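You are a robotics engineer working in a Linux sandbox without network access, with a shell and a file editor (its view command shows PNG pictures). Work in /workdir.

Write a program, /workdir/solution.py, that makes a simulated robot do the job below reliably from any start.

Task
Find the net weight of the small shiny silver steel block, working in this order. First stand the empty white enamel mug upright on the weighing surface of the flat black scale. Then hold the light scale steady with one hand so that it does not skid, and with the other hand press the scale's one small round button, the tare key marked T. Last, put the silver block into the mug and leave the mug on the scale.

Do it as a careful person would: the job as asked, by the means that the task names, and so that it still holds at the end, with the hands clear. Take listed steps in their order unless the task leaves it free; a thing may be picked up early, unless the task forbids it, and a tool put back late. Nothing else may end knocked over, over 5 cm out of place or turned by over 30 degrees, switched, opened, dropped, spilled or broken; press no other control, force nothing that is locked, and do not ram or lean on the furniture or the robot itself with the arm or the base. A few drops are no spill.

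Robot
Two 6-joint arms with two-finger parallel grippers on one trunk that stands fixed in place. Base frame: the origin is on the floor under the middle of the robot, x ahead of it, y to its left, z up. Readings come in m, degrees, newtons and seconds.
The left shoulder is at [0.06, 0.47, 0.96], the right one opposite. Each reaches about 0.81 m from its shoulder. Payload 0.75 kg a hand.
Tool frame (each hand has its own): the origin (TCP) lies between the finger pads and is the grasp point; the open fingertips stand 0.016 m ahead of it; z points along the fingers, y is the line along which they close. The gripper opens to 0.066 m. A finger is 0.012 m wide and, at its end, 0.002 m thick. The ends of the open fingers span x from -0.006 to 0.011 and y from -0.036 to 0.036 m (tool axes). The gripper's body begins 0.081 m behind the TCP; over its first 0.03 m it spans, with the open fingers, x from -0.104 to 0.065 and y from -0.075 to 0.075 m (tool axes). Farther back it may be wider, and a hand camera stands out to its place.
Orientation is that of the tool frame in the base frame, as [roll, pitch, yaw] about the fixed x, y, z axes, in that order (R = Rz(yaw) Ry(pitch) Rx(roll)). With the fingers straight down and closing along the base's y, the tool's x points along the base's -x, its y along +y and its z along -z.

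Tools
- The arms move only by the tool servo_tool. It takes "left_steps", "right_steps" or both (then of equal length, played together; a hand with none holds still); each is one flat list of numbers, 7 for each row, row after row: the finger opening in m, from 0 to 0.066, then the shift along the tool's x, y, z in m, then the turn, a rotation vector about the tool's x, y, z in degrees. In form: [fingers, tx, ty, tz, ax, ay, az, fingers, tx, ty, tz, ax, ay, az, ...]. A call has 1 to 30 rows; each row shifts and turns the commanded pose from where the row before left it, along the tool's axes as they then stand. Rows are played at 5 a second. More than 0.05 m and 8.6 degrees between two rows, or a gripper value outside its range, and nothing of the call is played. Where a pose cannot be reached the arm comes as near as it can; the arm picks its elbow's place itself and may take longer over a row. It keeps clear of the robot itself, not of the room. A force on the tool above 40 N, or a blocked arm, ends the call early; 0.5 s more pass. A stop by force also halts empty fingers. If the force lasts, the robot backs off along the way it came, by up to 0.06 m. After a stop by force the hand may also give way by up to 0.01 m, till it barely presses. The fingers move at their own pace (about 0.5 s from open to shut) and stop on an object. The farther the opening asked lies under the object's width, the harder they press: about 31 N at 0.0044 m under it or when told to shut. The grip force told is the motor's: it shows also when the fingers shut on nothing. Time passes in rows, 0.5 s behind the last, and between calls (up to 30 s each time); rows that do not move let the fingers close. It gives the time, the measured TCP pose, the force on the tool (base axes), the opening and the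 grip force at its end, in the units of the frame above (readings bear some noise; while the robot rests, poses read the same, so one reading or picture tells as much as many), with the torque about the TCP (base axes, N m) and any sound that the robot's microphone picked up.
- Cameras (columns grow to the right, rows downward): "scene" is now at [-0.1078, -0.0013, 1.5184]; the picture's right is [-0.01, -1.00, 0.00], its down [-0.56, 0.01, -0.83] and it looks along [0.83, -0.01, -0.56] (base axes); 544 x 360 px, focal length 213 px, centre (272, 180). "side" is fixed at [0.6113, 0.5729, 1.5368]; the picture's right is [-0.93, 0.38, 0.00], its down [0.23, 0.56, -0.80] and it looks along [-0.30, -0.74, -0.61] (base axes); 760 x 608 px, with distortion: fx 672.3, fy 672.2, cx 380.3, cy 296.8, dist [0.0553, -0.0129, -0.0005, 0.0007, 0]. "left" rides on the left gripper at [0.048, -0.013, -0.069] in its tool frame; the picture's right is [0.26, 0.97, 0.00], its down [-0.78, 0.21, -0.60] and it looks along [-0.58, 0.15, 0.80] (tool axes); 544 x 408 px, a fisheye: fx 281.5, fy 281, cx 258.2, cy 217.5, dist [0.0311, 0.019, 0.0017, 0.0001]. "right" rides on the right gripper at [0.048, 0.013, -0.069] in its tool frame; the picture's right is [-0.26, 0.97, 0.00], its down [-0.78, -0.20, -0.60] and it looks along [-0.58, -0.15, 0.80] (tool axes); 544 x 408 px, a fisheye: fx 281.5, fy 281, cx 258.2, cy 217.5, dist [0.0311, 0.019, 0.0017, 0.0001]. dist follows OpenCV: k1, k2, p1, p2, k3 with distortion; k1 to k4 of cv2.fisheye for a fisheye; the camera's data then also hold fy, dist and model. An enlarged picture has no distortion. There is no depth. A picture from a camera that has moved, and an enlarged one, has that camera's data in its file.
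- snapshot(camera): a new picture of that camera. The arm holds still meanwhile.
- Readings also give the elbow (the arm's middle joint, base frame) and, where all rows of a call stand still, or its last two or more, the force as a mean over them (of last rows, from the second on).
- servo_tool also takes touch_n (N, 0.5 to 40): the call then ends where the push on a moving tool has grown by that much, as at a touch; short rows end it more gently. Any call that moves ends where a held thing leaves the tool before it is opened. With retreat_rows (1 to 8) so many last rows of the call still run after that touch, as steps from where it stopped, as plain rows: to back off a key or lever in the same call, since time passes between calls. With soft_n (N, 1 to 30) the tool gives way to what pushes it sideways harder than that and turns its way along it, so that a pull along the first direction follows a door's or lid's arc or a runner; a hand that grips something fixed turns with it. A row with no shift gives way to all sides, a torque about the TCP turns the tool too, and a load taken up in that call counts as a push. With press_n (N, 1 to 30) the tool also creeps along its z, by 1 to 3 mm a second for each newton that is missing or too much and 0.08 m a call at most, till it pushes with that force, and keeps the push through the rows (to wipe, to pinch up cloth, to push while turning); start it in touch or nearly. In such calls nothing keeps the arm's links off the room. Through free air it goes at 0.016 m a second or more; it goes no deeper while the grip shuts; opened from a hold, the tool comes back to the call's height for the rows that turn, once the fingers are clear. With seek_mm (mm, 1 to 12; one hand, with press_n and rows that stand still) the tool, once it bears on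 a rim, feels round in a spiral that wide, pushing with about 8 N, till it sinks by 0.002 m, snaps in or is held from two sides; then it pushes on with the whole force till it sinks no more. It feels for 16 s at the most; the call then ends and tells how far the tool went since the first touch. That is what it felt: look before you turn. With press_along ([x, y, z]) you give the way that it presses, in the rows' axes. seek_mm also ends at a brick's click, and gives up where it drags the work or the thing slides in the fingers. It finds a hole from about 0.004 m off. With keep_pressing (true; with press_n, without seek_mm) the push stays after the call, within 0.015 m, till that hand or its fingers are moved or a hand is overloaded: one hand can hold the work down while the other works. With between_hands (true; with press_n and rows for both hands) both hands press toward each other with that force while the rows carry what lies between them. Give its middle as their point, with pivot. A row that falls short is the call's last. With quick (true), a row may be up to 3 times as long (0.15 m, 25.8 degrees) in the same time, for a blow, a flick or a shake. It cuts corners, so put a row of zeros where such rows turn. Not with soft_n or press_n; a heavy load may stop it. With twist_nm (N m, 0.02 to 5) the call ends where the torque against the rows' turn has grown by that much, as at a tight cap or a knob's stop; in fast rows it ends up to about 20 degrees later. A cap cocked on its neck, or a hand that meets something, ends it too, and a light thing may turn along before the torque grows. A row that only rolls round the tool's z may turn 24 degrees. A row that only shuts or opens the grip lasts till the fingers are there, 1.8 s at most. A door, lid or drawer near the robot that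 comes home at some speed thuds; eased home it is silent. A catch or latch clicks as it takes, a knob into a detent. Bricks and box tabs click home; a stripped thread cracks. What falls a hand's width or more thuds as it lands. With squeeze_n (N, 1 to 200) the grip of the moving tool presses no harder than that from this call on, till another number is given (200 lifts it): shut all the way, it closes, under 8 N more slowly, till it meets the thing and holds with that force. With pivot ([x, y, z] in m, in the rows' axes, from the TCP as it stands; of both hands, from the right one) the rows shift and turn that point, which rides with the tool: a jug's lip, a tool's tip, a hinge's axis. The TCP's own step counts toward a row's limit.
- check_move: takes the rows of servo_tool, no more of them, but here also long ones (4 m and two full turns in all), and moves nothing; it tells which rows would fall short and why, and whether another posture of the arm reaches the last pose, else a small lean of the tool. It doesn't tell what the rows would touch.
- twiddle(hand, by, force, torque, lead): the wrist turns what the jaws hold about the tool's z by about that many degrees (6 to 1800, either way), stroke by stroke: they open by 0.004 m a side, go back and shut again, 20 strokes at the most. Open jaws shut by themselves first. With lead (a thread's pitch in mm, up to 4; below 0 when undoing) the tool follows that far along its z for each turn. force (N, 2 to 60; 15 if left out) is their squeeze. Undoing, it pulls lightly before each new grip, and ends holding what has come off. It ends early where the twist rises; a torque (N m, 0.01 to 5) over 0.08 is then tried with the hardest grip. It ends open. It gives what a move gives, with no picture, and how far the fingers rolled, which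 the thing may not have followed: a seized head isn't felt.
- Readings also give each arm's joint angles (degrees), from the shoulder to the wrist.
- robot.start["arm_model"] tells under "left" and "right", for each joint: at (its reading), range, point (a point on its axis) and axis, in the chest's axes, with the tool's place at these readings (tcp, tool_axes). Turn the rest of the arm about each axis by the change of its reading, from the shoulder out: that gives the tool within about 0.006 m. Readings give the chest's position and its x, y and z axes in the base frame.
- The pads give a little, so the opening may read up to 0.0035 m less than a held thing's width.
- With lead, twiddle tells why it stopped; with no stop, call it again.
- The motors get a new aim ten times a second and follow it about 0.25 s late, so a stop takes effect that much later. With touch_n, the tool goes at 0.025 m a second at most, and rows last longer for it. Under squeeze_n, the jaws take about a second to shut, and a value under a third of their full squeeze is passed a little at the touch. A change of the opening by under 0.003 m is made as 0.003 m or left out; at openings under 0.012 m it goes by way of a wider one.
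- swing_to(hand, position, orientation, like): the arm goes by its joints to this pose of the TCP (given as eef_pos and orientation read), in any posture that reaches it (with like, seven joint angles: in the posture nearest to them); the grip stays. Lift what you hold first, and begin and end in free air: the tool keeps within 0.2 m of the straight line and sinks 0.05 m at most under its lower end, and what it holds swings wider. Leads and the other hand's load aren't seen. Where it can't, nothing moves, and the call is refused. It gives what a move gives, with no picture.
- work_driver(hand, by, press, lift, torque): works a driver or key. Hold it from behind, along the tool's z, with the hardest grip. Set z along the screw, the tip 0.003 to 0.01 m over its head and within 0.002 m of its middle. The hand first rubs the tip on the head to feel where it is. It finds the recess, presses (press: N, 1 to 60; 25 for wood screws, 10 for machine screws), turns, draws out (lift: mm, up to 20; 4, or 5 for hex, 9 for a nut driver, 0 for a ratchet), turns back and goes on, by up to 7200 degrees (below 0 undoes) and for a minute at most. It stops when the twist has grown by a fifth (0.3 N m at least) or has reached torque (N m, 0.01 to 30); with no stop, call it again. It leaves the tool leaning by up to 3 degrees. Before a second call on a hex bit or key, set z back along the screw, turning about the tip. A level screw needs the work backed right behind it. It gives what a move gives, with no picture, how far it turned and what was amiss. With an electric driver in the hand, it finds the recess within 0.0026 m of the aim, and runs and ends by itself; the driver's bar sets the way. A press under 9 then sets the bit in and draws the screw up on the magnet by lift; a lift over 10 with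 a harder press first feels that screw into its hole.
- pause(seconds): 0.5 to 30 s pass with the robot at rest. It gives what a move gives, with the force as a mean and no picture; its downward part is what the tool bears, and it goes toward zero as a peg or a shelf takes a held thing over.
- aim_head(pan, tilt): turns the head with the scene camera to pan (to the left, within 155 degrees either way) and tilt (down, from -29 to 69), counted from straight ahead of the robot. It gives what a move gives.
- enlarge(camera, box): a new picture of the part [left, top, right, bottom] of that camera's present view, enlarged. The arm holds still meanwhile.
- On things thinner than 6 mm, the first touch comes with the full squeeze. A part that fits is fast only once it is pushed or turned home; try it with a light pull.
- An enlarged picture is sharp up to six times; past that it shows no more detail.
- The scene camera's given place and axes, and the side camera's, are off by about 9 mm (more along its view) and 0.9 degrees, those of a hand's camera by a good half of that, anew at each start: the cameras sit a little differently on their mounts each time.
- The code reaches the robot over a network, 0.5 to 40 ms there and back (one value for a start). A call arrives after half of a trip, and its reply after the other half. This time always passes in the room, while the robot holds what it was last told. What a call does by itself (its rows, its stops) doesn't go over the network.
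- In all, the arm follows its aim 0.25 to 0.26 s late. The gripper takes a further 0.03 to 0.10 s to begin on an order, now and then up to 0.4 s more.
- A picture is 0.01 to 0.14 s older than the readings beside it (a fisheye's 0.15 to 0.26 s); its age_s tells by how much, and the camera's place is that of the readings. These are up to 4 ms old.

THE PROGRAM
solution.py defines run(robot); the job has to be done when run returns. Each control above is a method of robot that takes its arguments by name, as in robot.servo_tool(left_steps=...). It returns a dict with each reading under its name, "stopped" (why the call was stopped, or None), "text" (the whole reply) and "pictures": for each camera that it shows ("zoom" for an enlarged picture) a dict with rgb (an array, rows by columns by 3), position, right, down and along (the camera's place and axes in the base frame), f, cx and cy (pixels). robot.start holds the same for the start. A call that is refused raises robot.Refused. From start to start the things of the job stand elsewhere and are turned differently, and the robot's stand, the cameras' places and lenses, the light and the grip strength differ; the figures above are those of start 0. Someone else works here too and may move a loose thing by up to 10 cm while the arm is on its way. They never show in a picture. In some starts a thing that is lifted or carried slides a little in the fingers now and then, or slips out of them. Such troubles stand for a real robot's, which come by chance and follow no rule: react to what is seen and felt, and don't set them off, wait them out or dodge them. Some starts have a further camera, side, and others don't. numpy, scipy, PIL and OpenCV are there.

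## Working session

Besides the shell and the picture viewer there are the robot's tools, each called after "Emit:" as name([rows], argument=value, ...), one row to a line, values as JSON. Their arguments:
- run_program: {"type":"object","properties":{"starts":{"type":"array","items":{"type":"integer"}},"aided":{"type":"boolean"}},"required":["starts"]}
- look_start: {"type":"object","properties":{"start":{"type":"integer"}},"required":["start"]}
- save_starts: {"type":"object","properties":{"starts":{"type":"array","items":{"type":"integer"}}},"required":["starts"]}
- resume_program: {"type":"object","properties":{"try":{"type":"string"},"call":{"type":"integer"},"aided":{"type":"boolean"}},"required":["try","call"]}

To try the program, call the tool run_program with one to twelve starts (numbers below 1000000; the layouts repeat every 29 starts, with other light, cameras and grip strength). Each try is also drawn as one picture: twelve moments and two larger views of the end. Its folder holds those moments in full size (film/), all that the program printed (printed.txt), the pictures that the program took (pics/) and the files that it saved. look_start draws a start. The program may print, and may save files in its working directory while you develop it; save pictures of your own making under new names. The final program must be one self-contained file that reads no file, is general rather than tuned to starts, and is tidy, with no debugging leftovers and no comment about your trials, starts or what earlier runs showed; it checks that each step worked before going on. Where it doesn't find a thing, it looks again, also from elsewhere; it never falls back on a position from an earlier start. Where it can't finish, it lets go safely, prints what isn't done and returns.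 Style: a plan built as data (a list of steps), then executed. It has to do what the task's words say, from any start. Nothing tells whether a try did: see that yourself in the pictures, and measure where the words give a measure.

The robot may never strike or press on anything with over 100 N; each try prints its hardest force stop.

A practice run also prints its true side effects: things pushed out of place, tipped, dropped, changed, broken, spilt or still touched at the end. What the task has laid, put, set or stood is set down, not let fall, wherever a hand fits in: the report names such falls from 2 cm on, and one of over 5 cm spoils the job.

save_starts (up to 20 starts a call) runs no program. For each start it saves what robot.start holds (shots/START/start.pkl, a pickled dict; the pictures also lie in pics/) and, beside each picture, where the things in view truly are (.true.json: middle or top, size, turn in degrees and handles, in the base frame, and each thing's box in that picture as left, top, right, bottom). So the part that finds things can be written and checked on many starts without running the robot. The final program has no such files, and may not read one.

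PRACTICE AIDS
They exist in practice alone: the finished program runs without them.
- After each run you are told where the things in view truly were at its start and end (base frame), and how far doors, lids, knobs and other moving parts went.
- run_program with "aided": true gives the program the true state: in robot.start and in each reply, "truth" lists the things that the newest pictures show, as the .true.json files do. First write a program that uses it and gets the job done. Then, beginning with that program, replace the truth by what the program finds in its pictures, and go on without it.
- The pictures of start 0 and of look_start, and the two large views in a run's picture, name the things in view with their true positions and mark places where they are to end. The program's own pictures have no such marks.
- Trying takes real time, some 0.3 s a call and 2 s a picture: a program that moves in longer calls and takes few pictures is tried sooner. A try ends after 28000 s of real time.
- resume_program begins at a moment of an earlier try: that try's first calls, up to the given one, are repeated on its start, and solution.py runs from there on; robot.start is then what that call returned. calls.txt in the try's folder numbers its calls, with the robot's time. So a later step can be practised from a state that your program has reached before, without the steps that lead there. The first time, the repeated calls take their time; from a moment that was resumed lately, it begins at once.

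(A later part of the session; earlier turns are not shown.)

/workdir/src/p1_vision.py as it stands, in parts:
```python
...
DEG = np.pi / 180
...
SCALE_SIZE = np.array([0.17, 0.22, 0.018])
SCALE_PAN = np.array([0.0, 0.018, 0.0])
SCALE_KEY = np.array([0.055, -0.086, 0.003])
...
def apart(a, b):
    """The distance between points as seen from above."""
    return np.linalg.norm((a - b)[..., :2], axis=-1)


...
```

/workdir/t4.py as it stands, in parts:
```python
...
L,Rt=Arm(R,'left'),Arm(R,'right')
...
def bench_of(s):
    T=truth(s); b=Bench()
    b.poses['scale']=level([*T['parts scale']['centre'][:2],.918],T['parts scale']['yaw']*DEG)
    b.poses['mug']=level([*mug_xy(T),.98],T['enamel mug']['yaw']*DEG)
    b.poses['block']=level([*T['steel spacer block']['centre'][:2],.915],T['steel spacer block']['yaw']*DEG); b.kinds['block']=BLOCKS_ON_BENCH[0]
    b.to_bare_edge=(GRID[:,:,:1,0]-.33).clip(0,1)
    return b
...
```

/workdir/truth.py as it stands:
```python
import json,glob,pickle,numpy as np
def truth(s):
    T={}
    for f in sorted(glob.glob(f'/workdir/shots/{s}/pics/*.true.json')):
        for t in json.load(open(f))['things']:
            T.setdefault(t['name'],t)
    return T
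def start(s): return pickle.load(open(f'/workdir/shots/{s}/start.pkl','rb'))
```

```bash
cd /workdir && cat src/p3_bench.py
```

```text
# ------------------------------------------------------------------------------------------- bench

GRID_STEP = 0.01
GRID = lattice(np.arange(0.2, 0.85, GRID_STEP), np.arange(-0.55, 0.6, GRID_STEP), BENCH_Z + np.arange(0, 0.3, GRID_STEP))

Choice = namedtuple("Choice", "cost index")


class Bench:
    """What is known of the things on the bench, as the hand that last looked at the scale sees it."""

    def __init__(self):
        self.poses, self.kinds = {}, {"scale": SCALE, "mug": MUG}
        self.end_evidence = 0.0
        self.grid_corner = GRID[0, 0, 0]
        self.to_clutter = self.to_bare_edge = np.ones(GRID.shape[:3])

    @property
    def z(self):
        return self.poses["scale"].p[2] - SCALE_SIZE[2] if "scale" in self.poses else BENCH_Z

    def shift(self, by):
        self.poses = {name: pose.shifted(by) for name, pose in self.poses.items()}
        self.grid_corner = self.grid_corner + by

    def without(self, name):
        rest = copy(self)
        rest.poses = {other: pose for other, pose in self.poses.items() if other != name}
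        return rest

    def on_scale(self, place, margin=0.0):
        return (np.abs(self.poses["scale"].inverse()(place)[:2]) < SCALE_SIZE[:2] / 2 - margin).all()

    def ground(self, place):
        """The height of what a thing at this place stands on."""
        return self.z + SCALE_SIZE[2] * self.on_scale(place)

    def hide(self, view, name):
        if name in self.poses:
            outline, height = self.kinds[name].edges[0], self.kinds[name].size[2]
            top = self.poses[name](outline.points + 0.004 * outline.outward)
            view.hide(np.vstack([top + 0.003 * UP, top - height * UP]))
        if name == "mug" and name in self.poses:
            view.hide(self.poses[name](box_points((0.04, -0.013, -0.07), (0.08, 0.013, -0.005))))

    def right_way_round(self, view, scale):
        """The scale's pose with the display at the end that this and all earlier pictures speak for."""
        ends = [scale, scale * level((0, 0, 0), np.pi)]
        if "scale" in self.poses and np.cos(scale.yaw - self.poses["scale"].yaw) < 0:
            ends.reverse()
        total = self.end_evidence + display_evidence(view, ends[0]) - display_evidence(view, ends[1])
        self.end_evidence = abs(total)
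        return ends[int(total < 0)]

    def map_clutter(self, view):
        """Takes as clutter whatever could stand, from the bench up, behind the bulky things in the view."""
        mark_bench(view)
        bulky, wood = (view.at(name, GRID.reshape(len(GRID), -1, 3)).reshape(GRID.shape[:3]) > 0.5 for name in ("bulky", "wood"))
        standing = np.cumprod(bulky, axis=2).astype(bool)
        standing[-1, -1] = True
        self.grid_corner = GRID[0, 0, 0]
        self.to_clutter = GRID_STEP * distance_transform_edt(~standing)
        self.to_bare_edge = GRID_STEP * distance_transform_edt(wood[:, :, :1])

    def lookup(self, table, points):
        return map_coordinates(table, np.moveaxis((points - self.grid_corner) / GRID_STEP, -1, 0), order=1, mode="nearest")

    def distances(self, points):
        """How far the points are from each of the things."""
        found = {"bench": points[..., 2] - self.z}
        for name, pose in self.poses.items():
            local, size = pose.inverse()(points), self.kinds[name].size
            if name == "mug":
                wall = np.abs(np.hypot(local[..., 0], local[..., 1]) - (MUG_OUTER + MUG_INNER) / 2) - 0.002
                found["mug"] = np.hypot(np.maximum(wall, 0), np.maximum(local[..., 2], 0))
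                found["handle"] = box_distance(local, (0.059, 0, -0.038), np.array([0.017, 0.009, 0.03]))
            else:
                found[name] = box_distance(local, -UP * size[2] / 2, size / 2)
        return found

    def crowding(self, arm, poses, opening, touched=(), other=None):
        """The cost of how near the arm comes to things, in the poses and on its way down to them."""
        stages = [arm.shape(arm.within_reach(poses.shifted(UP * rise)), opening) for rise in (0, 0.04, 0.09)]
        cost = np.zeros(len(poses.p))
        for points, comfort, exempt in zip((np.hstack(part) for part in zip(*stages)), (0.012, 0.025), (("bench", *touched), ())):
            for name, distance in self.distances(points).items():
                if name not in exempt:
                    cost += 4 * ramp(distance.min(axis=1), comfort * (0.5 if name == "bench" else 1), 0.001)
            overlap = np.maximum(1 - self.lookup(self.to_clutter, points) / (comfort + 0.015), 0) ** 2
            cost += 6 * overlap.max(axis=1) + 30 * overlap.mean(axis=1)
            if other is not None:
                cost += 4 * ramp(cKDTree(other).query(points, distance_upper_bound=0.08)[0].min(axis=1).clip(0, 1), 0.07, 0.025)
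        return cost

    def cheapest(self, arm, poses, cost, opening, **surroundings):
        """The pose with the least sum of the given cost, the arm's strain and its crowding."""
        cost = cost + arm.strain(poses)
        order = np.argsort(cost)[:np.isfinite(cost).sum()]
        best = Choice(np.inf, 0)
        for first in range(0, len(order), 150):
            chunk = order[first:first + 150]
            if cost[chunk[0]] >= best.cost:
                break
            total = cost[chunk] + self.crowding(arm, poses[chunk], opening, **surroundings)
            best = min(best, Choice(total.min(), chunk[total.argmin()]))
        return best


# ---------------------------------------------------------------------------------------- planning

HEADINGS = np.arange(0, 360, 10) * DEG
RELEASE_PLAY = 0.006

# Grips are tool poses in the frame of the thing that they hold. A move's goal is a tool pose in the frame of
# the scale, or of the mug where the block goes into it. Pinches and presses are in the scale's frame too.
Grips = namedtuple("Grips", "poses widths opening cost")
Move = namedtuple("Move", "cost arm grip width opening goal")
Tare = namedtuple("Tare", "cost holder pinch presser press")


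def plan_view(bench, arm, target, distance):
    """A pose from which the hand's camera sees the target steeply and past the fingers and the mug; or None."""
    heading, pitch, slant, farther = combinations(HEADINGS[::2], np.arange(-20, 61, 10) * DEG,
                                                  np.array([15, 22, 29]) * DEG, [1, 1.25, 1.6, 2.1])
    sight = np.column_stack([-np.sin(slant), 0 * slant, np.cos(slant)])
    poses = anchored(attitude(heading, pitch), arm.mount.pose.p + sight * distance * farther[:, None], target)
    cameras = poses(arm.mount.pose.p)
    cost = 8 * ramp(angle_between(unit(cameras - target), UP), 0, 75 * DEG) + 1.5 * (farther - 1)
    cost += ramp(poses.p[:, 2], target[2] + 0.08, target[2] + 0.04)
    if "mug" in bench.poses and apart(bench.poses["mug"].p, target) > MUG_OUTER:
        line = np.linspace(target, cameras, 12, axis=1)
        cost += 5 * np.maximum(1 - bench.distances(line)["mug"].min(axis=1) / 0.03, 0)
    choice = bench.cheapest(arm, poses, cost, WIDE)
    return poses[choice.index] if choice.cost < np.inf else None


def rim_grips():
    """Pinches of the mug's wall, with the part of the fingers below the rim centred on the tangent."""
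    heading, pitch, side = combinations(HEADINGS, np.array([-24, -12, 0, 12, 22, 30, 37]) * DEG, [1, -1])
    R = attitude(heading, pitch)
    tips = 0.04 * side[:, None] * R[..., 1] + (0.0215 * np.tan(pitch) - 0.002)[:, None] * ray(heading) - 0.022 * UP
    return Grips(anchored(R, TIP, tips), np.full(len(R), 0.006), 0.044, (pitch / (30 * DEG)) ** 2)


def block_grips(size):
    """Grips across the block; slanted ones let it hang lower than the fingers later on."""
    quarter, pitch = combinations(np.arange(4), np.array([-40, -25, 0, 25, 38, 50]) * DEG)
    heading, slant = quarter * np.pi / 2, np.sin(pitch)
    tips = -0.004 * slant[:, None] * ray(heading) + (0.005 * np.abs(slant) - 0.012)[:, None] * UP
    widths = size[1 - quarter % 2]
    return Grips(anchored(attitude(heading, pitch), TIP, tips), widths, min(size[1] + 0.028, WIDE), 60 * (widths - size[1]))


def usable_grips(bench, arm, name):
    """The grips by which the arm can take a thing, with all that they cost."""
    grips = rim_grips() if name == "mug" else block_grips(bench.kinds[name].size)
    poses = bench.poses[name] * grips.poses
    cost = grips.cost + arm.strain(poses) + 0.5 * arm.strain(backed_off(poses, 0.02))
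    usable = np.isfinite(cost)
    if usable.any():
        cost[usable] += bench.crowding(arm, poses[usable], grips.opening, touched=[name])
    usable = np.isfinite(cost)
    return Grips(grips.poses[usable], grips.widths[usable], grips.opening, cost[usable])


def plan_move(bench, arm, name, spots, spot_cost):
    """The best way for the arm to take a thing and stand it on one of the spots, turned any way."""
    grips = usable_grips(bench, arm, name)
    grip, spot, yaw = combinations(np.argsort(grips.cost)[:40], np.argsort(spot_cost)[:12], HEADINGS)
    if not len(grip):
        return Move(np.inf, arm, *[None] * 4)
    R = turn(UP * yaw[:, None])
    tops = spots[spot] + UP * bench.kinds[name].size[2]
    goals = Pose(tops + (R @ grips.poses.p[grip][..., None])[..., 0], R @ grips.poses.R[grip])
    cost = grips.cost[grip] + spot_cost[spot] + 0.5 * arm.strain(backed_off(goals, 0.02))
    if name == "mug":
        cost += 2 * ramp(apart(tops + 0.075 * ray(yaw), bench.poses["scale"](SCALE_KEY)), 0.12, 0)
    cost, i = bench.without(name).cheapest(arm, goals, cost, grips.opening)
    return Move(cost, arm, grips.poses[grip[i]], grips.widths[grip[i]], grips.opening, bench.poses["scale"].inverse() * goals[i])


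def plan_mug_to_pan(bench, arm):
    offsets = np.vstack([0 * UP, 0.012 * ray(np.arange(0, 360, 45) * DEG)])
    return plan_move(bench, arm, "mug", bench.poses["scale"](SCALE_PAN + offsets), 0.5 * offsets.any(axis=1))


def plan_hand_over(bench, arm, name, taker):
    """A move of the thing to a bare spot on the bench where the other arm reaches it well."""
    spots = GRID[::2, ::2, 0].reshape(-1, 3) - GRID[0, 0, 0] + bench.grid_corner
    radius = bench.kinds[name].size[0] / 2
    cost = 3 * ramp(bench.lookup(bench.to_bare_edge, spots) - radius, 0.04, 0.005)
    cost += sum(2 * ramp(apart(spots, each.shoulder), 0.5, 0.67) for each in (arm, taker))
    for other, distance in bench.without(name).distances(spots + 0.01 * UP).items():
        if other != "bench":
            cost += 3 * ramp(distance - radius, 0.04, 0.012)
    return plan_move(bench, arm, name, spots, cost)


def lowest_fit(grip, width, size, pitch):
    """The tool's place, from the middle of the rim, that brings a held block lowest into the mug at heading nil."""
    R = attitude(0.0, pitch)
    fingers = finger_points(width + RELEASE_PLAY, 50).reshape(-1, 3) @ R.T
    block = grip.inverse()(box_points(-size / [2, 2, 1], size * [0.5, 0.5, 0])) @ R.T
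    way_out = backed_off(Pose(R=R), 1).p
    for rim in np.arange(block[:, 2].min() + MUG_DEPTH - 0.004, block[:, 2].mean(), -0.002):
        inside = np.vstack([fingers[fingers[:, 2] < rim], block])
        entering = inside + np.maximum(rim - inside[:, 2:], 0) * way_out / way_out[2]
        middle, radius = cv2.minEnclosingCircle(np.vstack([inside, entering])[:, :2].astype(np.float32))
        if radius < MUG_INNER - 0.0015:
            return -np.array([*middle, rim]), MUG_DEPTH - rim + block[:, 2].mean() - BLOCK_SIZES[0][2] / 2
    return 0 * UP, np.inf


def plan_block_to_mug(bench, arm):
    """The grip on the block and the pose in the mug that leave it the least way to fall."""
    grips, pitches = usable_grips(bench, arm, "block"), np.arange(-32, 41, 8) * DEG
    if not len(grips.cost):
        return Move(np.inf, arm, *[None] * 4)
    fits = [lowest_fit(grip, width, bench.kinds["block"].size, pitch)
            for grip, width in zip(grips.poses, grips.widths) for pitch in pitches]
    grip, pitch, heading = combinations(np.arange(len(grips.cost)), pitches, HEADINGS)
    places, falls = (np.repeat(values, len(HEADINGS), axis=0) for values in zip(*fits))
    goals = Pose(bench.poses["mug"].p + (turn(UP * heading[:, None]) @ places[..., None])[..., 0], attitude(heading, pitch))
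    cost = grips.cost[grip] + 6 * ramp(falls, 0.015, 0.052) + arm.strain(backed_off(goals, 0.07))
    cost, i = bench.without("block").cheapest(arm, goals, cost, 0.03, touched=["mug"])
    return Move(cost, arm, grips.poses[grip[i]], grips.widths[grip[i]], grips.opening, bench.poses["mug"].inverse() * goals[i])


def corner_pinches():
    """Pinches across the corners of the scale's plate, which do not weigh on it, in the scale's frame."""
    corner, skew, pitch, lift = combinations(np.arange(4), np.arange(-25, 26, 5) * DEG,
                                             np.array([-20, 0, 10, 20, 30, 40, 48, 54, 59, 63]) * DEG, [0, 0.004, 0.007])
    signs = np.array([[1, 1, 0], [-1, 1, 0], [-1, -1, 0], [1, -1, 0]])[corner]
    span = 0.046 - 0.006 * np.abs(pitch)
    cut = np.column_stack([np.sin(np.pi / 4 + skew), np.cos(np.pi / 4 + skew), 0 * skew])
    middles = signs * (SCALE_SIZE / 2 - 0.001 - cut * span[:, None] / 2) + UP * (lift[:, None] - 0.002)
    poses = anchored(attitude(bearing(-signs * cut[:, [1, 0, 2]]), pitch), [-0.0033, 0, 0.011], middles)
    cost = 2 * (skew / (25 * DEG)) ** 2 + (pitch / (50 * DEG)) ** 2 + 200 * lift + np.where(lift > 0.008 * np.abs(pitch), np.inf, 0)
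    return poses, cost, corner


def key_presses():
    """Poses with the lowest edge of the shut fingers on the middle of the key, in the scale's frame."""
    heading, pitch, bank = combinations(HEADINGS[::2], np.arange(-30, 61, 10) * DEG, np.arange(-40, 41, 10) * DEG)
    R = attitude(heading, pitch, bank)
    edges = TIP + np.clip(pitch / (10 * DEG), -1, 1)[:, None] * [0.005, 0, 0]
    return anchored(R, edges, SCALE_KEY), 3 * ramp(angle_between(R[..., 2], -UP), 0, 62 * DEG)


def plan_tare(bench, holder, presser):
    """The best corner for one hand to hold and the best way for the other to get at the key."""
    scale, (pinches, pinch_cost, corner), (presses, press_cost) = bench.poses["scale"], corner_pinches(), key_presses()
    best = Tare(np.inf, holder, None, presser, None)
    for c in range(4):
        hold = bench.cheapest(holder, scale * pinches, np.where(corner == c, pinch_cost, np.inf), WIDE, touched=["scale"])
        if hold.cost < best.cost:
            other = np.vstack(holder.shape(scale * pinches[hold.index], WIDE))
            press = bench.cheapest(presser, scale * presses, press_cost, 0.03, touched=["scale"], other=other)
            if hold.cost + press.cost < best.cost:
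                best = Tare(hold.cost + press.cost, holder, pinches[hold.index], presser, presses[press.index])
    return best
```

```bash
cd /workdir && cat src/p4_job.py
```

```text
# --------------------------------------------------------------------------------------------- job

HEAD_AIMS = ((5, 46), (-20, 50), (30, 50))
HOVER = 0.045
LIGHT_SQUEEZE = 4

Load = namedtuple("Load", "arm move origin")


class Job:
    """The steps of the job, and the looking and handling that they are made of."""

    def __init__(self, robot):
        self.robot, self.bench = robot, Bench()
        self.arms = [Arm(robot, side) for side in SHOULDERS]
        self.head_aim = self.overview = self.load = self.weight = None
        self.key_pressed = self.block_released = False

    # Looking with the head.

    def turn_head(self, aim):
        if aim != self.head_aim:
            self.robot.aim_head(pan=aim[0], tilt=aim[1])
            self.head_aim, self.overview = aim, self.robot.snapshot(camera="scene")["pictures"]["scene"]

    def head_view(self, points, correction=Pose()):
        """An enlarged picture from the head that takes in the points."""
        pixels = View(self.overview, correction * camera_of(self.overview)).project(points)
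        full = np.array(self.overview["rgb"].shape[1::-1])
        half = full / 2 * np.clip((np.ptp(pixels, axis=0) / full).max(), 1 / 6, 1)
        middle = np.clip((pixels.min(axis=0) + pixels.max(axis=0)) / 2, half, full - half)
        picture = self.robot.enlarge(camera="scene", box=[*map(float, [*middle - half, *middle + half])])["pictures"]["zoom"]
        return View(picture, correction * camera_of(picture))

    def survey(self):
        """Finds the scale, the mug, the clutter and the block afresh, with the arms out of the way."""
        for aim in HEAD_AIMS:
            self.turn_head(aim)
            view = self.head_view(WORK_MIDDLE + box_points([-0.2, -0.36, 0], [0.27, 0.36, 0]))
            if self.find_scale(view, WORK_MIDDLE, WORK_SPAN):
                break
        else:
            self.search("scale", self.find_scale)
        bench = self.bench
        if not self.find_mug(view, WORK_MIDDLE, WORK_SPAN):
            self.search("mug", self.find_mug)
        bench.hide(view, "scale")
        bench.hide(view, "mug")
        bench.map_clutter(view)
        self.find_block(view, WORK_MIDDLE, WORK_SPAN)

    def find_scale(self, view, middle, span):
        """Also sets the view's camera right, by the scale lying level on the bench."""
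        found = locate(view, SCALE, middle + UP * SCALE_SIZE[2], span, rise=0.015, tilt=0.012)
        if found:
            scale = self.bench.right_way_round(view, found.pose)
            self.bench.poses["scale"] = level([*scale.p[:2], BENCH_Z + SCALE_SIZE[2]], scale.yaw)
            view.camera = self.bench.poses["scale"] * scale.inverse() * view.camera
        return bool(found)

    def find_mug(self, view, middle, span):
        bench = self.bench
        for ground in (bench.z + SCALE_SIZE[2], bench.z):
            found = locate(view, MUG, np.array([*middle[:2], ground + MUG_HEIGHT]), span)
            if found and (ground == bench.z or bench.on_scale(found.pose.p)):
                known = bench.poses.get("mug")
                unmoved = known is not None and ground > bench.z and apart(known.p, found.pose.p) < 0.04
                bench.poses["mug"] = level(found.pose.p, known.yaw if unmoved else handle_bearing(view, found.pose.p))
                return True
        return False

    def find_block(self, view, middle, span):
        """Seeks the block lying flat first, then on a side, then on the scale."""
        bench = self.bench
        bench.poses.pop("block", None)
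        for kind in BLOCKS_ON_BENCH:
            found = locate(view, kind, np.array([*middle[:2], bench.z + kind.size[2]]), span)
            if found and bench.lookup(bench.to_clutter, found.pose.p[None])[0] > 0.015:
                bench.poses["block"], bench.kinds["block"] = level(found.pose.p, found.pose.yaw), kind
                return True
        return False

    # Looking with a hand.

    def look_from_above(self, arm, target, distance):
        pose = plan_view(self.bench, arm, target, distance)
        if pose is None:
            raise Setback(f"the {arm.side} hand can't get a view of its work")
        arm.travel(pose, WIDE)

    def search(self, name, find):
        """Looks for a thing from above, spot by spot."""
        for x, y in ((0.42, 0.1), (0.6, 0.15), (0.45, 0.3), (0.42, -0.12), (0.58, -0.12)):
            arm, spot = self.arms[int(y < 0)], np.array([x, y, BENCH_Z])
            self.stand_back(but=arm)
            self.look_from_above(arm, spot, 0.25)
            if find(arm.view(), spot, (0.16, 0.16)):
                return
        raise Setback(f"the {name} was not found")

    def measure(self, arm, name, other=None):
        """Measures the scale, if it shows, and the named thing with the hand's camera; returns the view."""
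        bench, view = self.bench, arm.view()
        if other:
            for points in (*finger_points(other.width), HAND_BODY):
                view.hide(other.pose(points))
        if self.load:
            view.hide((arm.pose * self.load.move.grip.inverse())(box_points([-0.024, -0.019, -0.019], [0.024, 0.019, 0.004])))
        seen = {"scale"} if self.measure_scale(arm, view, name == "scale") else set()
        for thing in sorted({name, "mug"} - {"scale"}):
            found = relocate(view, bench.kinds[thing], bench.poses[thing], 0.005)
            if found:
                bench.poses[thing] = level(found.pose.p, (found.pose if thing == "block" else bench.poses[thing]).yaw)
                seen.add(thing)
        if name not in seen:
            raise Setback(f"the {name} is not where it was")
        return view

    def measure_scale(self, arm, view, needed):
        """The scale lies level, so a good sight of it also tells how the hand truly leans."""
        bench, known = self.bench, self.bench.poses["scale"]
        clear = view.copy()
        bench.hide(clear, "mug")
        found = relocate(clear, SCALE, known, arm.lean_doubt())
        if found and found.count > 0.45 * len(SCALE.edges[0].points):
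            found = fit(clear, SCALE.edges, bench.right_way_round(clear, found.pose), [0.02] * 3 + [0.1] * 3, (5, 3, 3))
            arm.learn_lean(found, found.pose.yaw + np.sin(2 * (known.yaw - found.pose.yaw)) / 2)
            found = found._replace(pose=arm.camera * view.camera.inverse() * found.pose)
            view.camera = clear.camera = arm.camera
        elif not (found and needed):
            return False
        scale = fit(clear, SCALE.edges, level(found.pose.p, found.pose.yaw), [0.01, 0.01, 0.004, 0.001, 0.001, 0.02], (8, 5, 3)).pose
        bench.shift(scale.p - known.p)
        bench.poses["scale"] = level(scale.p, scale.yaw)
        return True

    def inspect(self, arm, name):
        pose = self.bench.poses[name]
        self.look_from_above(arm, pose.p, {"scale": 0.22, "mug": 0.17, "block": 0.17}[name])
        return self.measure(arm, name)

    def close_in(self, arm, name, relative, hover=HOVER, other=None):
        """Hovers near a pose that is given in a thing's frame, measures the thing again and returns the pose."""
        planned = self.bench.poses[name] * relative
        arm.travel(backed_off(planned, hover), None if self.load else WIDE)
        self.measure(arm, name, other)
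        goal = self.bench.poses[name] * relative
        if apart(goal.p, planned.p) > 0.02:
            raise Setback(f"the {name} has been moved")
        return goal

    # Handling.

    def pick(self, name, move):
        arm = move.arm
        goal = self.close_in(arm, name, move.grip)
        arm.grip(move.opening)
        if arm.approach(goal) > 0.005:
            raise Setback(f"the fingers met something on their way to the {name}")
        arm.grip(0)
        self.load = Load(arm, move, goal)
        self.check_load(name)

    def check_load(self, name):
        arm, move, _ = self.load
        if not -0.0045 < arm.width - move.width < 0.008:
            raise Setback(f"the {name} is not in the fingers")

    def carry(self, name):
        """Takes the load low over the bench to its goal and stands it there."""
        arm, move, origin = self.load
        goal = self.bench.poses["scale"] * move.goal
        carry_z = self.bench.z + 0.045 + self.bench.kinds[name].size[2] + move.grip.p[2]
        start, end = (pose.shifted(UP * (carry_z - pose.p[2])) for pose in (origin, goal))
        for station in (start, *arm.between(start, end, 0.02)[::-4][::-1]):
            arm.nudge(station, pace=0.02)
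            self.check_load(name)
        self.set_down(goal)
        self.bench.poses[name] = goal * move.grip.inverse()

    def set_down(self, goal):
        arm, move, _ = self.load
        arm.approach(goal.shifted(-0.002 * UP))
        self.load = None
        arm.grip(min(move.width + 0.024, WIDE))

    def hand_over(self, name, taker):
        """Has the other arm bring a thing within the taker's reach."""
        arm = self.other(taker)
        self.inspect(arm, "scale")
        self.inspect(arm, name)
        move = feasible(plan_hand_over(self.bench, arm, name, taker), f"the {name} is out of reach")
        self.pick(name, move)
        self.carry(name)
        arm.park()

    def other(self, arm):
        return self.arms[arm is self.arms[0]]

    def stand_back(self, but=None):
        """Lets go of everything, with what is still held put back where it came from, and parks the arms."""
        if self.load and self.load.arm.width > 0.002:
            self.load.arm.travel(backed_off(self.load.origin, 0.02), pace=0.02)
            self.set_down(self.load.origin)
        self.load = None
        for arm in self.arms:
            if arm is not but:
                if arm.squeeze != FULL_SQUEEZE:
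                    arm.grip(WIDE)
                arm.park()

    # The steps.

    def mug_stands(self):
        off = self.bench.poses["scale"].inverse()(self.bench.poses["mug"].p) - SCALE_PAN
        return np.abs(off[:2]).max() < 0.026

    def stand_mug(self):
        bench = self.bench
        move = min((plan_mug_to_pan(bench, arm) for arm in self.arms), key=lambda m: m.cost)
        arm = move.arm
        if move.cost > 4:
            arm = min(self.arms, key=lambda a: apart(a.shoulder, bench.poses["scale"](SCALE_PAN)))
            self.hand_over("mug", arm)
        self.inspect(arm, "scale")
        self.inspect(arm, "mug")
        move = feasible(plan_mug_to_pan(bench, arm), "the mug can't be brought to the scale")
        self.pick("mug", move)
        self.key_pressed = False
        self.carry("mug")

    def is_tared(self):
        return self.key_pressed

    def tare(self):
        bench = self.bench
        plan = min((plan_tare(bench, arm, self.other(arm)) for arm in self.arms), key=lambda p: p.cost)
        _, holder, _, presser, _ = feasible(plan, "the two hands can't both reach the scale")
        self.inspect(presser, "scale")
        presser.park()
        self.inspect(holder, "scale")
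        plan = feasible(plan_tare(bench, holder, presser), "the two hands can't both reach the scale")
        if holder.approach(self.close_in(holder, "scale", plan.pinch)) > 0.005:
            raise Setback("the fingers met something on their way to the scale's corner")
        holder.grip(0, LIGHT_SQUEEZE)
        press = self.close_in(presser, "scale", plan.press, other=holder)
        if not self.mug_stands():
            raise Setback("the mug has been moved")
        presser.grip(0)
        self.check_hold(holder)
        clicks = presser.clicks
        presser.approach(press.shifted(0.002 * UP))
        for _ in range(6):
            if presser.clicks == clicks and presser.reading.p[2] - presser.aim.p[2] < 0.008:
                presser.nudge(press.shifted(-0.002 * UP))
        self.check_hold(holder)
        self.key_pressed = presser.clicks > clicks
        presser.park()
        if not self.key_pressed:
            raise Setback("the tare key did not click")

    def check_hold(self, holder):
        holder.take(self.robot.pause(seconds=0.5))
        if not 0.015 < holder.width < WIDE - 0.003:
            raise Setback("the fingers don't hold the scale")

    def block_is_in(self):
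        return self.block_released

    def put_block(self):
        bench = self.bench
        if "block" not in bench.poses:
            self.search("block", self.find_block)
        move = min((plan_block_to_mug(bench, arm) for arm in self.arms), key=lambda m: m.cost)
        arm = move.arm
        if move.cost > 12:
            arm = min(self.arms, key=lambda a: apart(a.shoulder, bench.poses["mug"].p))
            self.hand_over("block", arm)
        self.stand_back(but=arm)
        self.inspect(arm, "scale")
        self.inspect(arm, "block")
        move = feasible(plan_block_to_mug(bench, arm), "the block can't be brought to the mug")
        self.pick("block", move)
        goal = self.close_in(arm, "mug", move.goal, hover=0.08)
        self.check_load("block")
        if arm.approach(goal, stages=(0.055, 0.03, 0.01, 0)) > 0.015:
            raise Setback("the block did not go into the mug")
        self.check_load("block")
        self.load = None
        arm.grip(arm.width + RELEASE_PLAY)
        self.block_released = True
        arm.go(backed_off(arm.aim, 0.03), pace=0.01)


def feasible(plan, trouble):
    if plan.cost == np.inf:
        raise Setback(trouble)
    return plan


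Step = namedtuple("Step", "words do done tries")

PLAN = [
    Step("stand the mug on the scale", Job.stand_mug, Job.mug_stands, 6),
    Step("hold the scale and press its tare key", Job.tare, Job.is_tared, 4),
    Step("put the block into the mug", Job.put_block, Job.block_is_in, 6),
]


def run(robot):
    job, tried, left = Job(robot), Counter(), PLAN
    while left and tried[left[0]] < left[0].tries:
        try:
            job.stand_back()
            job.survey()
            left = list(dropwhile(lambda step: step.done(job), PLAN))
            if left:
                tried[left[0]] += 1
                left[0].do(job)
        except (Setback, robot.Refused) as trouble:
            print(f"Trying to {left[0].words}: {trouble}")
    job.stand_back()
    if left:
        print("Not done:", "; ".join(step.words for step in left))
    else:
        print("Done.")
```

```bash
cd /workdir && cat dev.py && cat t4.py && cat tr.py && cat pv.py && nproc && free -g
```

```text
# ======================================================================================= DEV ONLY
import pickle as _pk, time as _time, traceback as _tb
np.set_printoptions(precision=1, suppress=True, linewidth=200)
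_T = {}; _LOG = []; _now = [0]
def _say(*a): open('notes.txt', 'a').write('%3d %5.1f ' % (len(_LOG), _now[0]) + ' '.join(str(v) for v in a) + '\n')
def _things(r):
    t = r.get('truth') or []
    return {o['name']: o for o in (t['things'] if isinstance(t, dict) and 'things' in t else t)}
def _true(name):
    o = _T.get({'scale': 'parts scale', 'mug': 'enamel mug', 'block': 'steel spacer block'}[name])
    if not o: return None
    p = np.array(o['centre']) + UP * o['size'][2] / 2
    if name == 'mug': p = p - .016 * ray(o['yaw'] * DEG)
    return level(p, o['yaw'] * DEG)
class _Proxy:
    def __init__(s, r): s._r = r; s.start = r.start; s.Refused = r.Refused; _T.update(_things(r.start))
    def __getattr__(s, n):
        f = getattr(s._r, n)
        def g(**k):
            try: r = f(**k)
            except s._r.Refused as e: _say('REFUSED', n, e); raise
            _T.update(_things(r)); _now[0] = r.get('t', _now[0])
            keep = dict(r)
            if n not in ('snapshot', 'enlarge'): keep.pop('pictures', None)
            _LOG.append((n, '', k, keep))
            if r.get('stopped') or 'heard' in r.get('text', ''): _say('   !!', n, r.get('stopped'), r['text'].partition('heard')[2][:60].replace('\n', ' '))
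            return r
        return g
def _wrap(cls, name, after):
    f = getattr(cls, name)
    def g(*a, **k):
        out = f(*a, **k); after(out, *a, **k); return out
    setattr(cls, name, g)
def _desc(a, P):
    j = a.posture(P); return '%s[t%d r%d s%.3f]' % (a.side[0], angle_between(P.R[:, 2], -UP) / DEG, j.angles[5] / DEG, j.stretch)
def _errs(job):
    out = []
    for n, P in job.bench.poses.items():
        t = _true(n)
        if t is not None:
            m = 180 if n == 'block' else 360
            out += [n, (P.p - t.p) * 1e3, '%.1f' % (((P.yaw - t.yaw) / DEG + m / 2) % m - m / 2)]
        else: out += [n, P.p * 1e3]
    return out
_wrap(Arm, 'nudge', lambda o, a, goal, **k: _say('     nudge', a.side[0], 'miss', (a.pose(TIP) - goal(TIP)) * 1e3, 'sag', (a.reading.p - a.aim.p) * 1e3, 'rot', turn_of(a.pose.R @ goal.R.T) / DEG, 'F', _LOG[-1][3][a.side + '_wrist_force'], 'w', a.width))
_wrap(Arm, 'travel', lambda o, a, goal, *x, **k: _say('   travel', _desc(a, goal), goal.p * 1e3, 'sag', (a.reading.p - a.aim.p) * 1e3, 'rot', turn_of(a.pose.R @ goal.R.T) / DEG))
_wrap(Arm, 'grip', lambda o, a, *x, **k: _say('   grip', a.side[0], x, 'w', a.width, _LOG[-1][3][a.side + '_gripper_force'], 'sag', (a.reading.p - a.aim.p) * 1e3))
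_wrap(Arm, 'learn_lean', lambda o, a, seen, yaw: _say('     lean', a.side[0], 'seen', turn_of(turn(UP * yaw) @ seen.pose.R.T) / DEG, 'sd', np.sqrt(np.diag(seen.covariance)[3:]) / DEG, 'offs', a.offsets / DEG))
_wrap(Job, 'survey', lambda o, j: _say('SURVEY', *_errs(j), 'end %.1f' % j.bench.end_evidence))
_wrap(Job, 'measure', lambda o, j, a, n, *x, **k: _say('  MEASURE', a.side[0], n, *_errs(j)))
_best_fit = best_fit
def best_fit(view, kind, poses, spread):
    poses = list(poses); f = _best_fit(view, kind, poses, spread)
    _LOG.append(('locate', kind.name, dict(camera=(view.camera.p, view.camera.R), poses=[(P.p, P.R) for P in poses], spread=spread, size=kind.size, clear=np.packbits(view.maps['clear'] > 0)), dict(points=None if not f else view.project(f.pose(np.vstack([e.points for e in kind.edges]))))))
    _say('     locate', kind.name, f and '%.2f %d/%d sd %.1f' % (f.share, f.count, len(kind.edges[0].points), 1e3 * np.trace(f.covariance[:2, :2]) ** .5)); return f
_feasible = feasible
def feasible(plan, trouble):
    _say('  plan', type(plan).__name__, '%.1f' % plan.cost, *(['goal t%d' % (angle_between(plan.goal.R[:, 2], -UP) / DEG), 'grip t%d' % (angle_between(plan.grip.R[:, 2], -UP) / DEG)] if isinstance(plan, Move) and plan.cost < np.inf else []))
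    return _feasible(plan, trouble)
_init = Setback.__init__
def _sb(s, *a): _init(s, *a); _say('SETBACK', *a)
Setback.__init__ = _sb
_run = run
def run(robot):
    try: _run(_Proxy(robot))
    except Exception: _say(_tb.format_exc()); raise
    finally: _say('END'); _pk.dump(_LOG, open('log.pkl', 'wb'))
import sys
exec(''.join(open('src/'+f).read() for f in('p1_vision.py','p2_arm.py','p3_bench.py')))
from truth import *; from data import mug_xy; import time
np.set_printoptions(precision=1,suppress=True,linewidth=170)
class R: start=start(0)
L,Rt=Arm(R,'left'),Arm(R,'right')
def desc(a,P):
    if P is None: return '-'
    j=a.posture(P); z=P.R[:,2]
    return '%s[t%d r%d s%.3f]'%(a.side[0],angle_between(z,-UP)/DEG,j.angles[5]/DEG,j.stretch)
def bench_of(s):
    T=truth(s); b=Bench()
    b.poses['scale']=level([*T['parts scale']['centre'][:2],.918],T['parts scale']['yaw']*DEG)
    b.poses['mug']=level([*mug_xy(T),.98],T['enamel mug']['yaw']*DEG)
    b.poses['block']=level([*T['steel spacer block']['centre'][:2],.915],T['steel spacer block']['yaw']*DEG); b.kinds['block']=BLOCKS_ON_BENCH[0]
    b.to_bare_edge=(GRID[:,:,:1,0]-.33).clip(0,1)
    return b
if __name__=='__main__':
  for s in map(int,sys.argv[1:]) if sys.argv[1:] else range(29):
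    t0=time.time(); b=bench_of(s); out=[s]
    m=min((plan_mug_to_pan(b,a) for a in(L,Rt)),key=lambda m:m.cost)
    if m.cost>7:
        out+=['direct %.1f'%m.cost]; m=plan_hand_over(b,Rt,'mug',L); out+=['relay %.1f'%m.cost]
        b.poses['mug']=b.poses['scale']*m.goal*m.grip.inverse(); m=plan_mug_to_pan(b,L)
    out+=['mug %.1f'%m.cost,desc(m.arm,b.poses['mug']*m.grip)]
    b.poses['mug']=b.poses['scale']*m.goal*m.grip.inverse()
    t=min((plan_tare(b,*p) for p in((L,Rt),(Rt,L))),key=lambda m:m.cost); S=b.poses['scale']
    out+=['tare %.1f'%t.cost]+([desc(t.holder,S*t.pinch),desc(t.presser,S*t.press)] if t.cost<np.inf else [])
    m=min((plan_block_to_mug(b,a) for a in(L,Rt)),key=lambda m:m.cost)
    out+=['block %.1f'%m.cost]+([desc(m.arm,b.poses['block']*m.grip),desc(m.arm,b.poses['mug']*m.goal),'fall %d'%(((b.poses['mug']*m.goal*m.grip.inverse())([0,0,-.0075])[2]-.929)*1000)] if m.cost<np.inf else [])
    print(*out,'%.1fs'%(time.time()-t0))
# true motion of the three things in an aided run: tr.py RUN [threshold mm]
import pickle,sys,numpy as np
from data import *
last={}; th=float(sys.argv[2]) if len(sys.argv)>2 else 2
for i,(n,t,k,r) in enumerate(pickle.load(open(sys.argv[1]+'/log.pkl','rb'))):
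    T=things(r)
    for name in('enamel mug','parts scale','steel spacer block'):
        if name in T:
            o=T[name]; p=np.array([*(mug_xy(T) if 'mug' in name else o['centre'][:2]),o['centre'][2]])*1e3
            if name not in last or np.linalg.norm(p-last[name])>th:
                if len(sys.argv)<4 or int(sys.argv[3])<=i+1<=int(sys.argv[4]): print(i+1,n[:5],name.split()[-1],p.round().astype(int),o['yaw'],o['tilt'])
                last[name]=p
# montage of the program's pictures with fits: pv.py RUN cols scale [call numbers]
import sys,pickle,numpy as np,cv2; from mont import mont
log=pickle.load(open(sys.argv[1]+'/log.pkl','rb')); want=[int(a) for a in sys.argv[4:]]
ims=[];lab=[];cur=None
for i,(n,t,k,r) in enumerate(log):
    if n in('snapshot','enlarge'):
        cur=None
        if (not want and k['camera']!='scene') or i+1 in want:
            cur=((list(r['pictures'].values())[0]['rgb']/255)**.75*255).astype('uint8').copy(); ims.append(cur); lab.append('%d %s'%(i+1,k['camera']))
    elif n=='locate' and cur is not None:
        if r['points'] is not None:
            for u in r['points']:
                if np.abs(u).max()<2000: cv2.circle(cur,(int(u[0]),int(u[1])),1,{'scale':(0,255,0),'mug':(255,0,255),'block':(255,0,0)}[t],-1)
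        m=np.unpackbits(k['clear'])[:cur.shape[0]*cur.shape[1]].reshape(cur.shape[:2])
        cv2.drawContours(cur,cv2.findContours(1-m,cv2.RETR_LIST,cv2.CHAIN_APPROX_SIMPLE)[0],-1,(0,255,255),1)
mont(ims,'/tmp/b.png',int(sys.argv[2]),float(sys.argv[3]),lab)
2
               total        used        free      shared  buff/cache   available
Mem:               3           0           3           0           0           3
Swap:              0           0           0
```

View /workdir/start0/pics/000_scene.png

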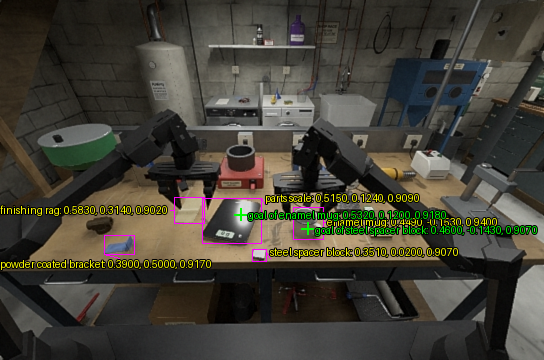

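```bash
cd /workdir && python3 - <<'E'
from t4 import *
for s in range(29):
    b=bench_of(s); S=b.poses['scale']; M=b.poses['mug'].p; B=b.poses['block'].p
    pan=S(SCALE_PAN); key=S(SCALE_KEY)
    corners=S(np.array([[1,1,0],[-1,1,0],[-1,-1,0],[1,-1,0]])*SCALE_SIZE/2)
    f=lambda p:'%.2f/%.2f'%(apart(p,L.shoulder),apart(p,Rt.shoulder))
    print(s,'scale',(S.p[:2]*1e3).round(),int(S.yaw/DEG),'pan',f(pan),'key',f(key),'corner R %.3f'%apart(corners,Rt.shoulder).min(),'mug',(M[:2]*1e3).round(),f(M),'block',(B[:2]*1e3).round(),f(B))
E
```

```text
0 scale [515. 124.] -103 pan 0.59/0.76 key 0.52/0.66 corner R 0.629 mug [ 461. -142.] 0.73/0.52 block [351.  20.] 0.54/0.57
1 scale [520. 180.] -25 pan 0.54/0.81 key 0.61/0.72 corner R 0.676 mug [349. -58.] 0.60/0.50 block [356. 212.] 0.39/0.74
2 scale [537.  56.] 7 pan 0.62/0.72 key 0.73/0.70 corner R 0.575 mug [ 346. -129.] 0.66/0.44 block [306. -42.] 0.57/0.49
3 scale [506.  82.] 134 pan 0.59/0.69 key 0.55/0.80 corner R 0.594 mug [ 424. -116.] 0.69/0.51 block [332.  -3.] 0.55/0.54
4 scale [470. 130.] -173 pan 0.55/0.71 key 0.43/0.76 corner R 0.588 mug [ 419. -101.] 0.67/0.51 block [339. 158.] 0.42/0.69
5 scale [548. 293.] -3 pan 0.51/0.92 key 0.60/0.86 corner R 0.768 mug [437.  81.] 0.54/0.67 block [311. 262.] 0.33/0.77
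6 scale [533. 240.] -2 pan 0.52/0.87 key 0.61/0.81 corner R 0.715 mug [434.  13.] 0.59/0.61 block [303. 291.] 0.30/0.80
7 scale [445. 186.] 76 pan 0.46/0.76 key 0.54/0.84 corner R 0.653 mug [ 425. -134.] 0.71/0.50 block [368.  21.] 0.54/0.58
8 scale [511. 127.] 116 pan 0.56/0.73 key 0.57/0.85 corner R 0.612 mug [ 421. -135.] 0.70/0.49 block [297. 106.] 0.43/0.62
9 scale [593. 109.] 97 pan 0.63/0.77 key 0.68/0.89 corner R 0.648 mug [ 501. -103.] 0.72/0.57 block [425. 223.] 0.44/0.78
10 scale [507. 270.] -105 pan 0.51/0.87 key 0.42/0.79 corner R 0.757 mug [420.  -5.] 0.60/0.59 block [327. 115.] 0.44/0.64
11 scale [510.  78.] -113 pan 0.61/0.71 key 0.54/0.64 corner R 0.602 mug [ 439. -192.] 0.76/0.47 block [314.  27.] 0.51/0.56
12 scale [519.  93.] 89 pan 0.58/0.72 key 0.63/0.82 corner R 0.592 mug [ 346. -127.] 0.66/0.45 block [363. 148.] 0.44/0.69
13 scale [377. 103.] 89 pan 0.47/0.65 key 0.51/0.75 corner R 0.530 mug [ 446. -132.] 0.72/0.51 block [314. -52.] 0.58/0.49
14 scale [549.  86.] 91 pan 0.61/0.73 key 0.66/0.84 corner R 0.604 mug [ 414. -151.] 0.71/0.48 block [365. 119.] 0.47/0.66
15 scale [516. 184.] -56 pan 0.55/0.81 key 0.56/0.70 corner R 0.665 mug [ 503. -111.] 0.73/0.57 block [474.  13.] 0.62/0.64
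16 scale [548. 104.] -162 pan 0.62/0.74 key 0.51/0.76 corner R 0.625 mug [ 412. -115.] 0.68/0.50 block [368.  73.] 0.50/0.62
17 scale [533.  82.] 99 pan 0.60/0.71 key 0.64/0.83 corner R 0.588 mug [ 407. -168.] 0.73/0.46 block [388. -66.] 0.63/0.52
18 scale [547.  43.] 155 pan 0.65/0.69 key 0.57/0.78 corner R 0.578 mug [ 449. -168.] 0.75/0.49 block [373.  83.] 0.50/0.64
19 scale [525. 188.] 176 pan 0.55/0.79 key 0.46/0.86 corner R 0.668 mug [385. -30.] 0.60/0.55 block [382. 159.] 0.45/0.71
20 scale [506. 199.] 10 pan 0.51/0.82 key 0.62/0.79 corner R 0.666 mug [364. -16.] 0.57/0.55 block [344.  98.] 0.47/0.64
21 scale [515. 131.] 73 pan 0.55/0.75 key 0.64/0.84 corner R 0.640 mug [ 356. -145.] 0.68/0.44 block [320. 136.] 0.42/0.66
22 scale [412. 120.] -88 pan 0.51/0.70 key 0.49/0.60 corner R 0.558 mug [ 408. -139.] 0.70/0.48 block [335. -14.] 0.56/0.53
23 scale [513.  69.] -96 pan 0.62/0.71 key 0.57/0.61 corner R 0.574 mug [ 413. -233.] 0.79/0.42 block [ 303. -130.] 0.65/0.42
24 scale [600. 105.] -114 pan 0.67/0.79 key 0.58/0.71 corner R 0.677 mug [ 513. -123.] 0.75/0.57 block [396.  96.] 0.50/0.66
25 scale [607. 145.] 180 pan 0.65/0.81 key 0.55/0.86 corner R 0.684 mug [447. -69.] 0.66/0.56 block [418.  86.] 0.52/0.66
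26 scale [514. 103.] 86 pan 0.57/0.72 key 0.63/0.83 corner R 0.600 mug [368. -82.] 0.63/0.50 block [315. 171.] 0.39/0.69
27 scale [489.  84.] 66 pan 0.56/0.70 key 0.65/0.78 corner R 0.597 mug [ 405. -155.] 0.71/0.47 block [324.  30.] 0.51/0.57
28 scale [539. 272.] 2 pan 0.51/0.90 key 0.61/0.85 corner R 0.744 mug [363.  10.] 0.55/0.57 block [333. 326.] 0.31/0.84
```

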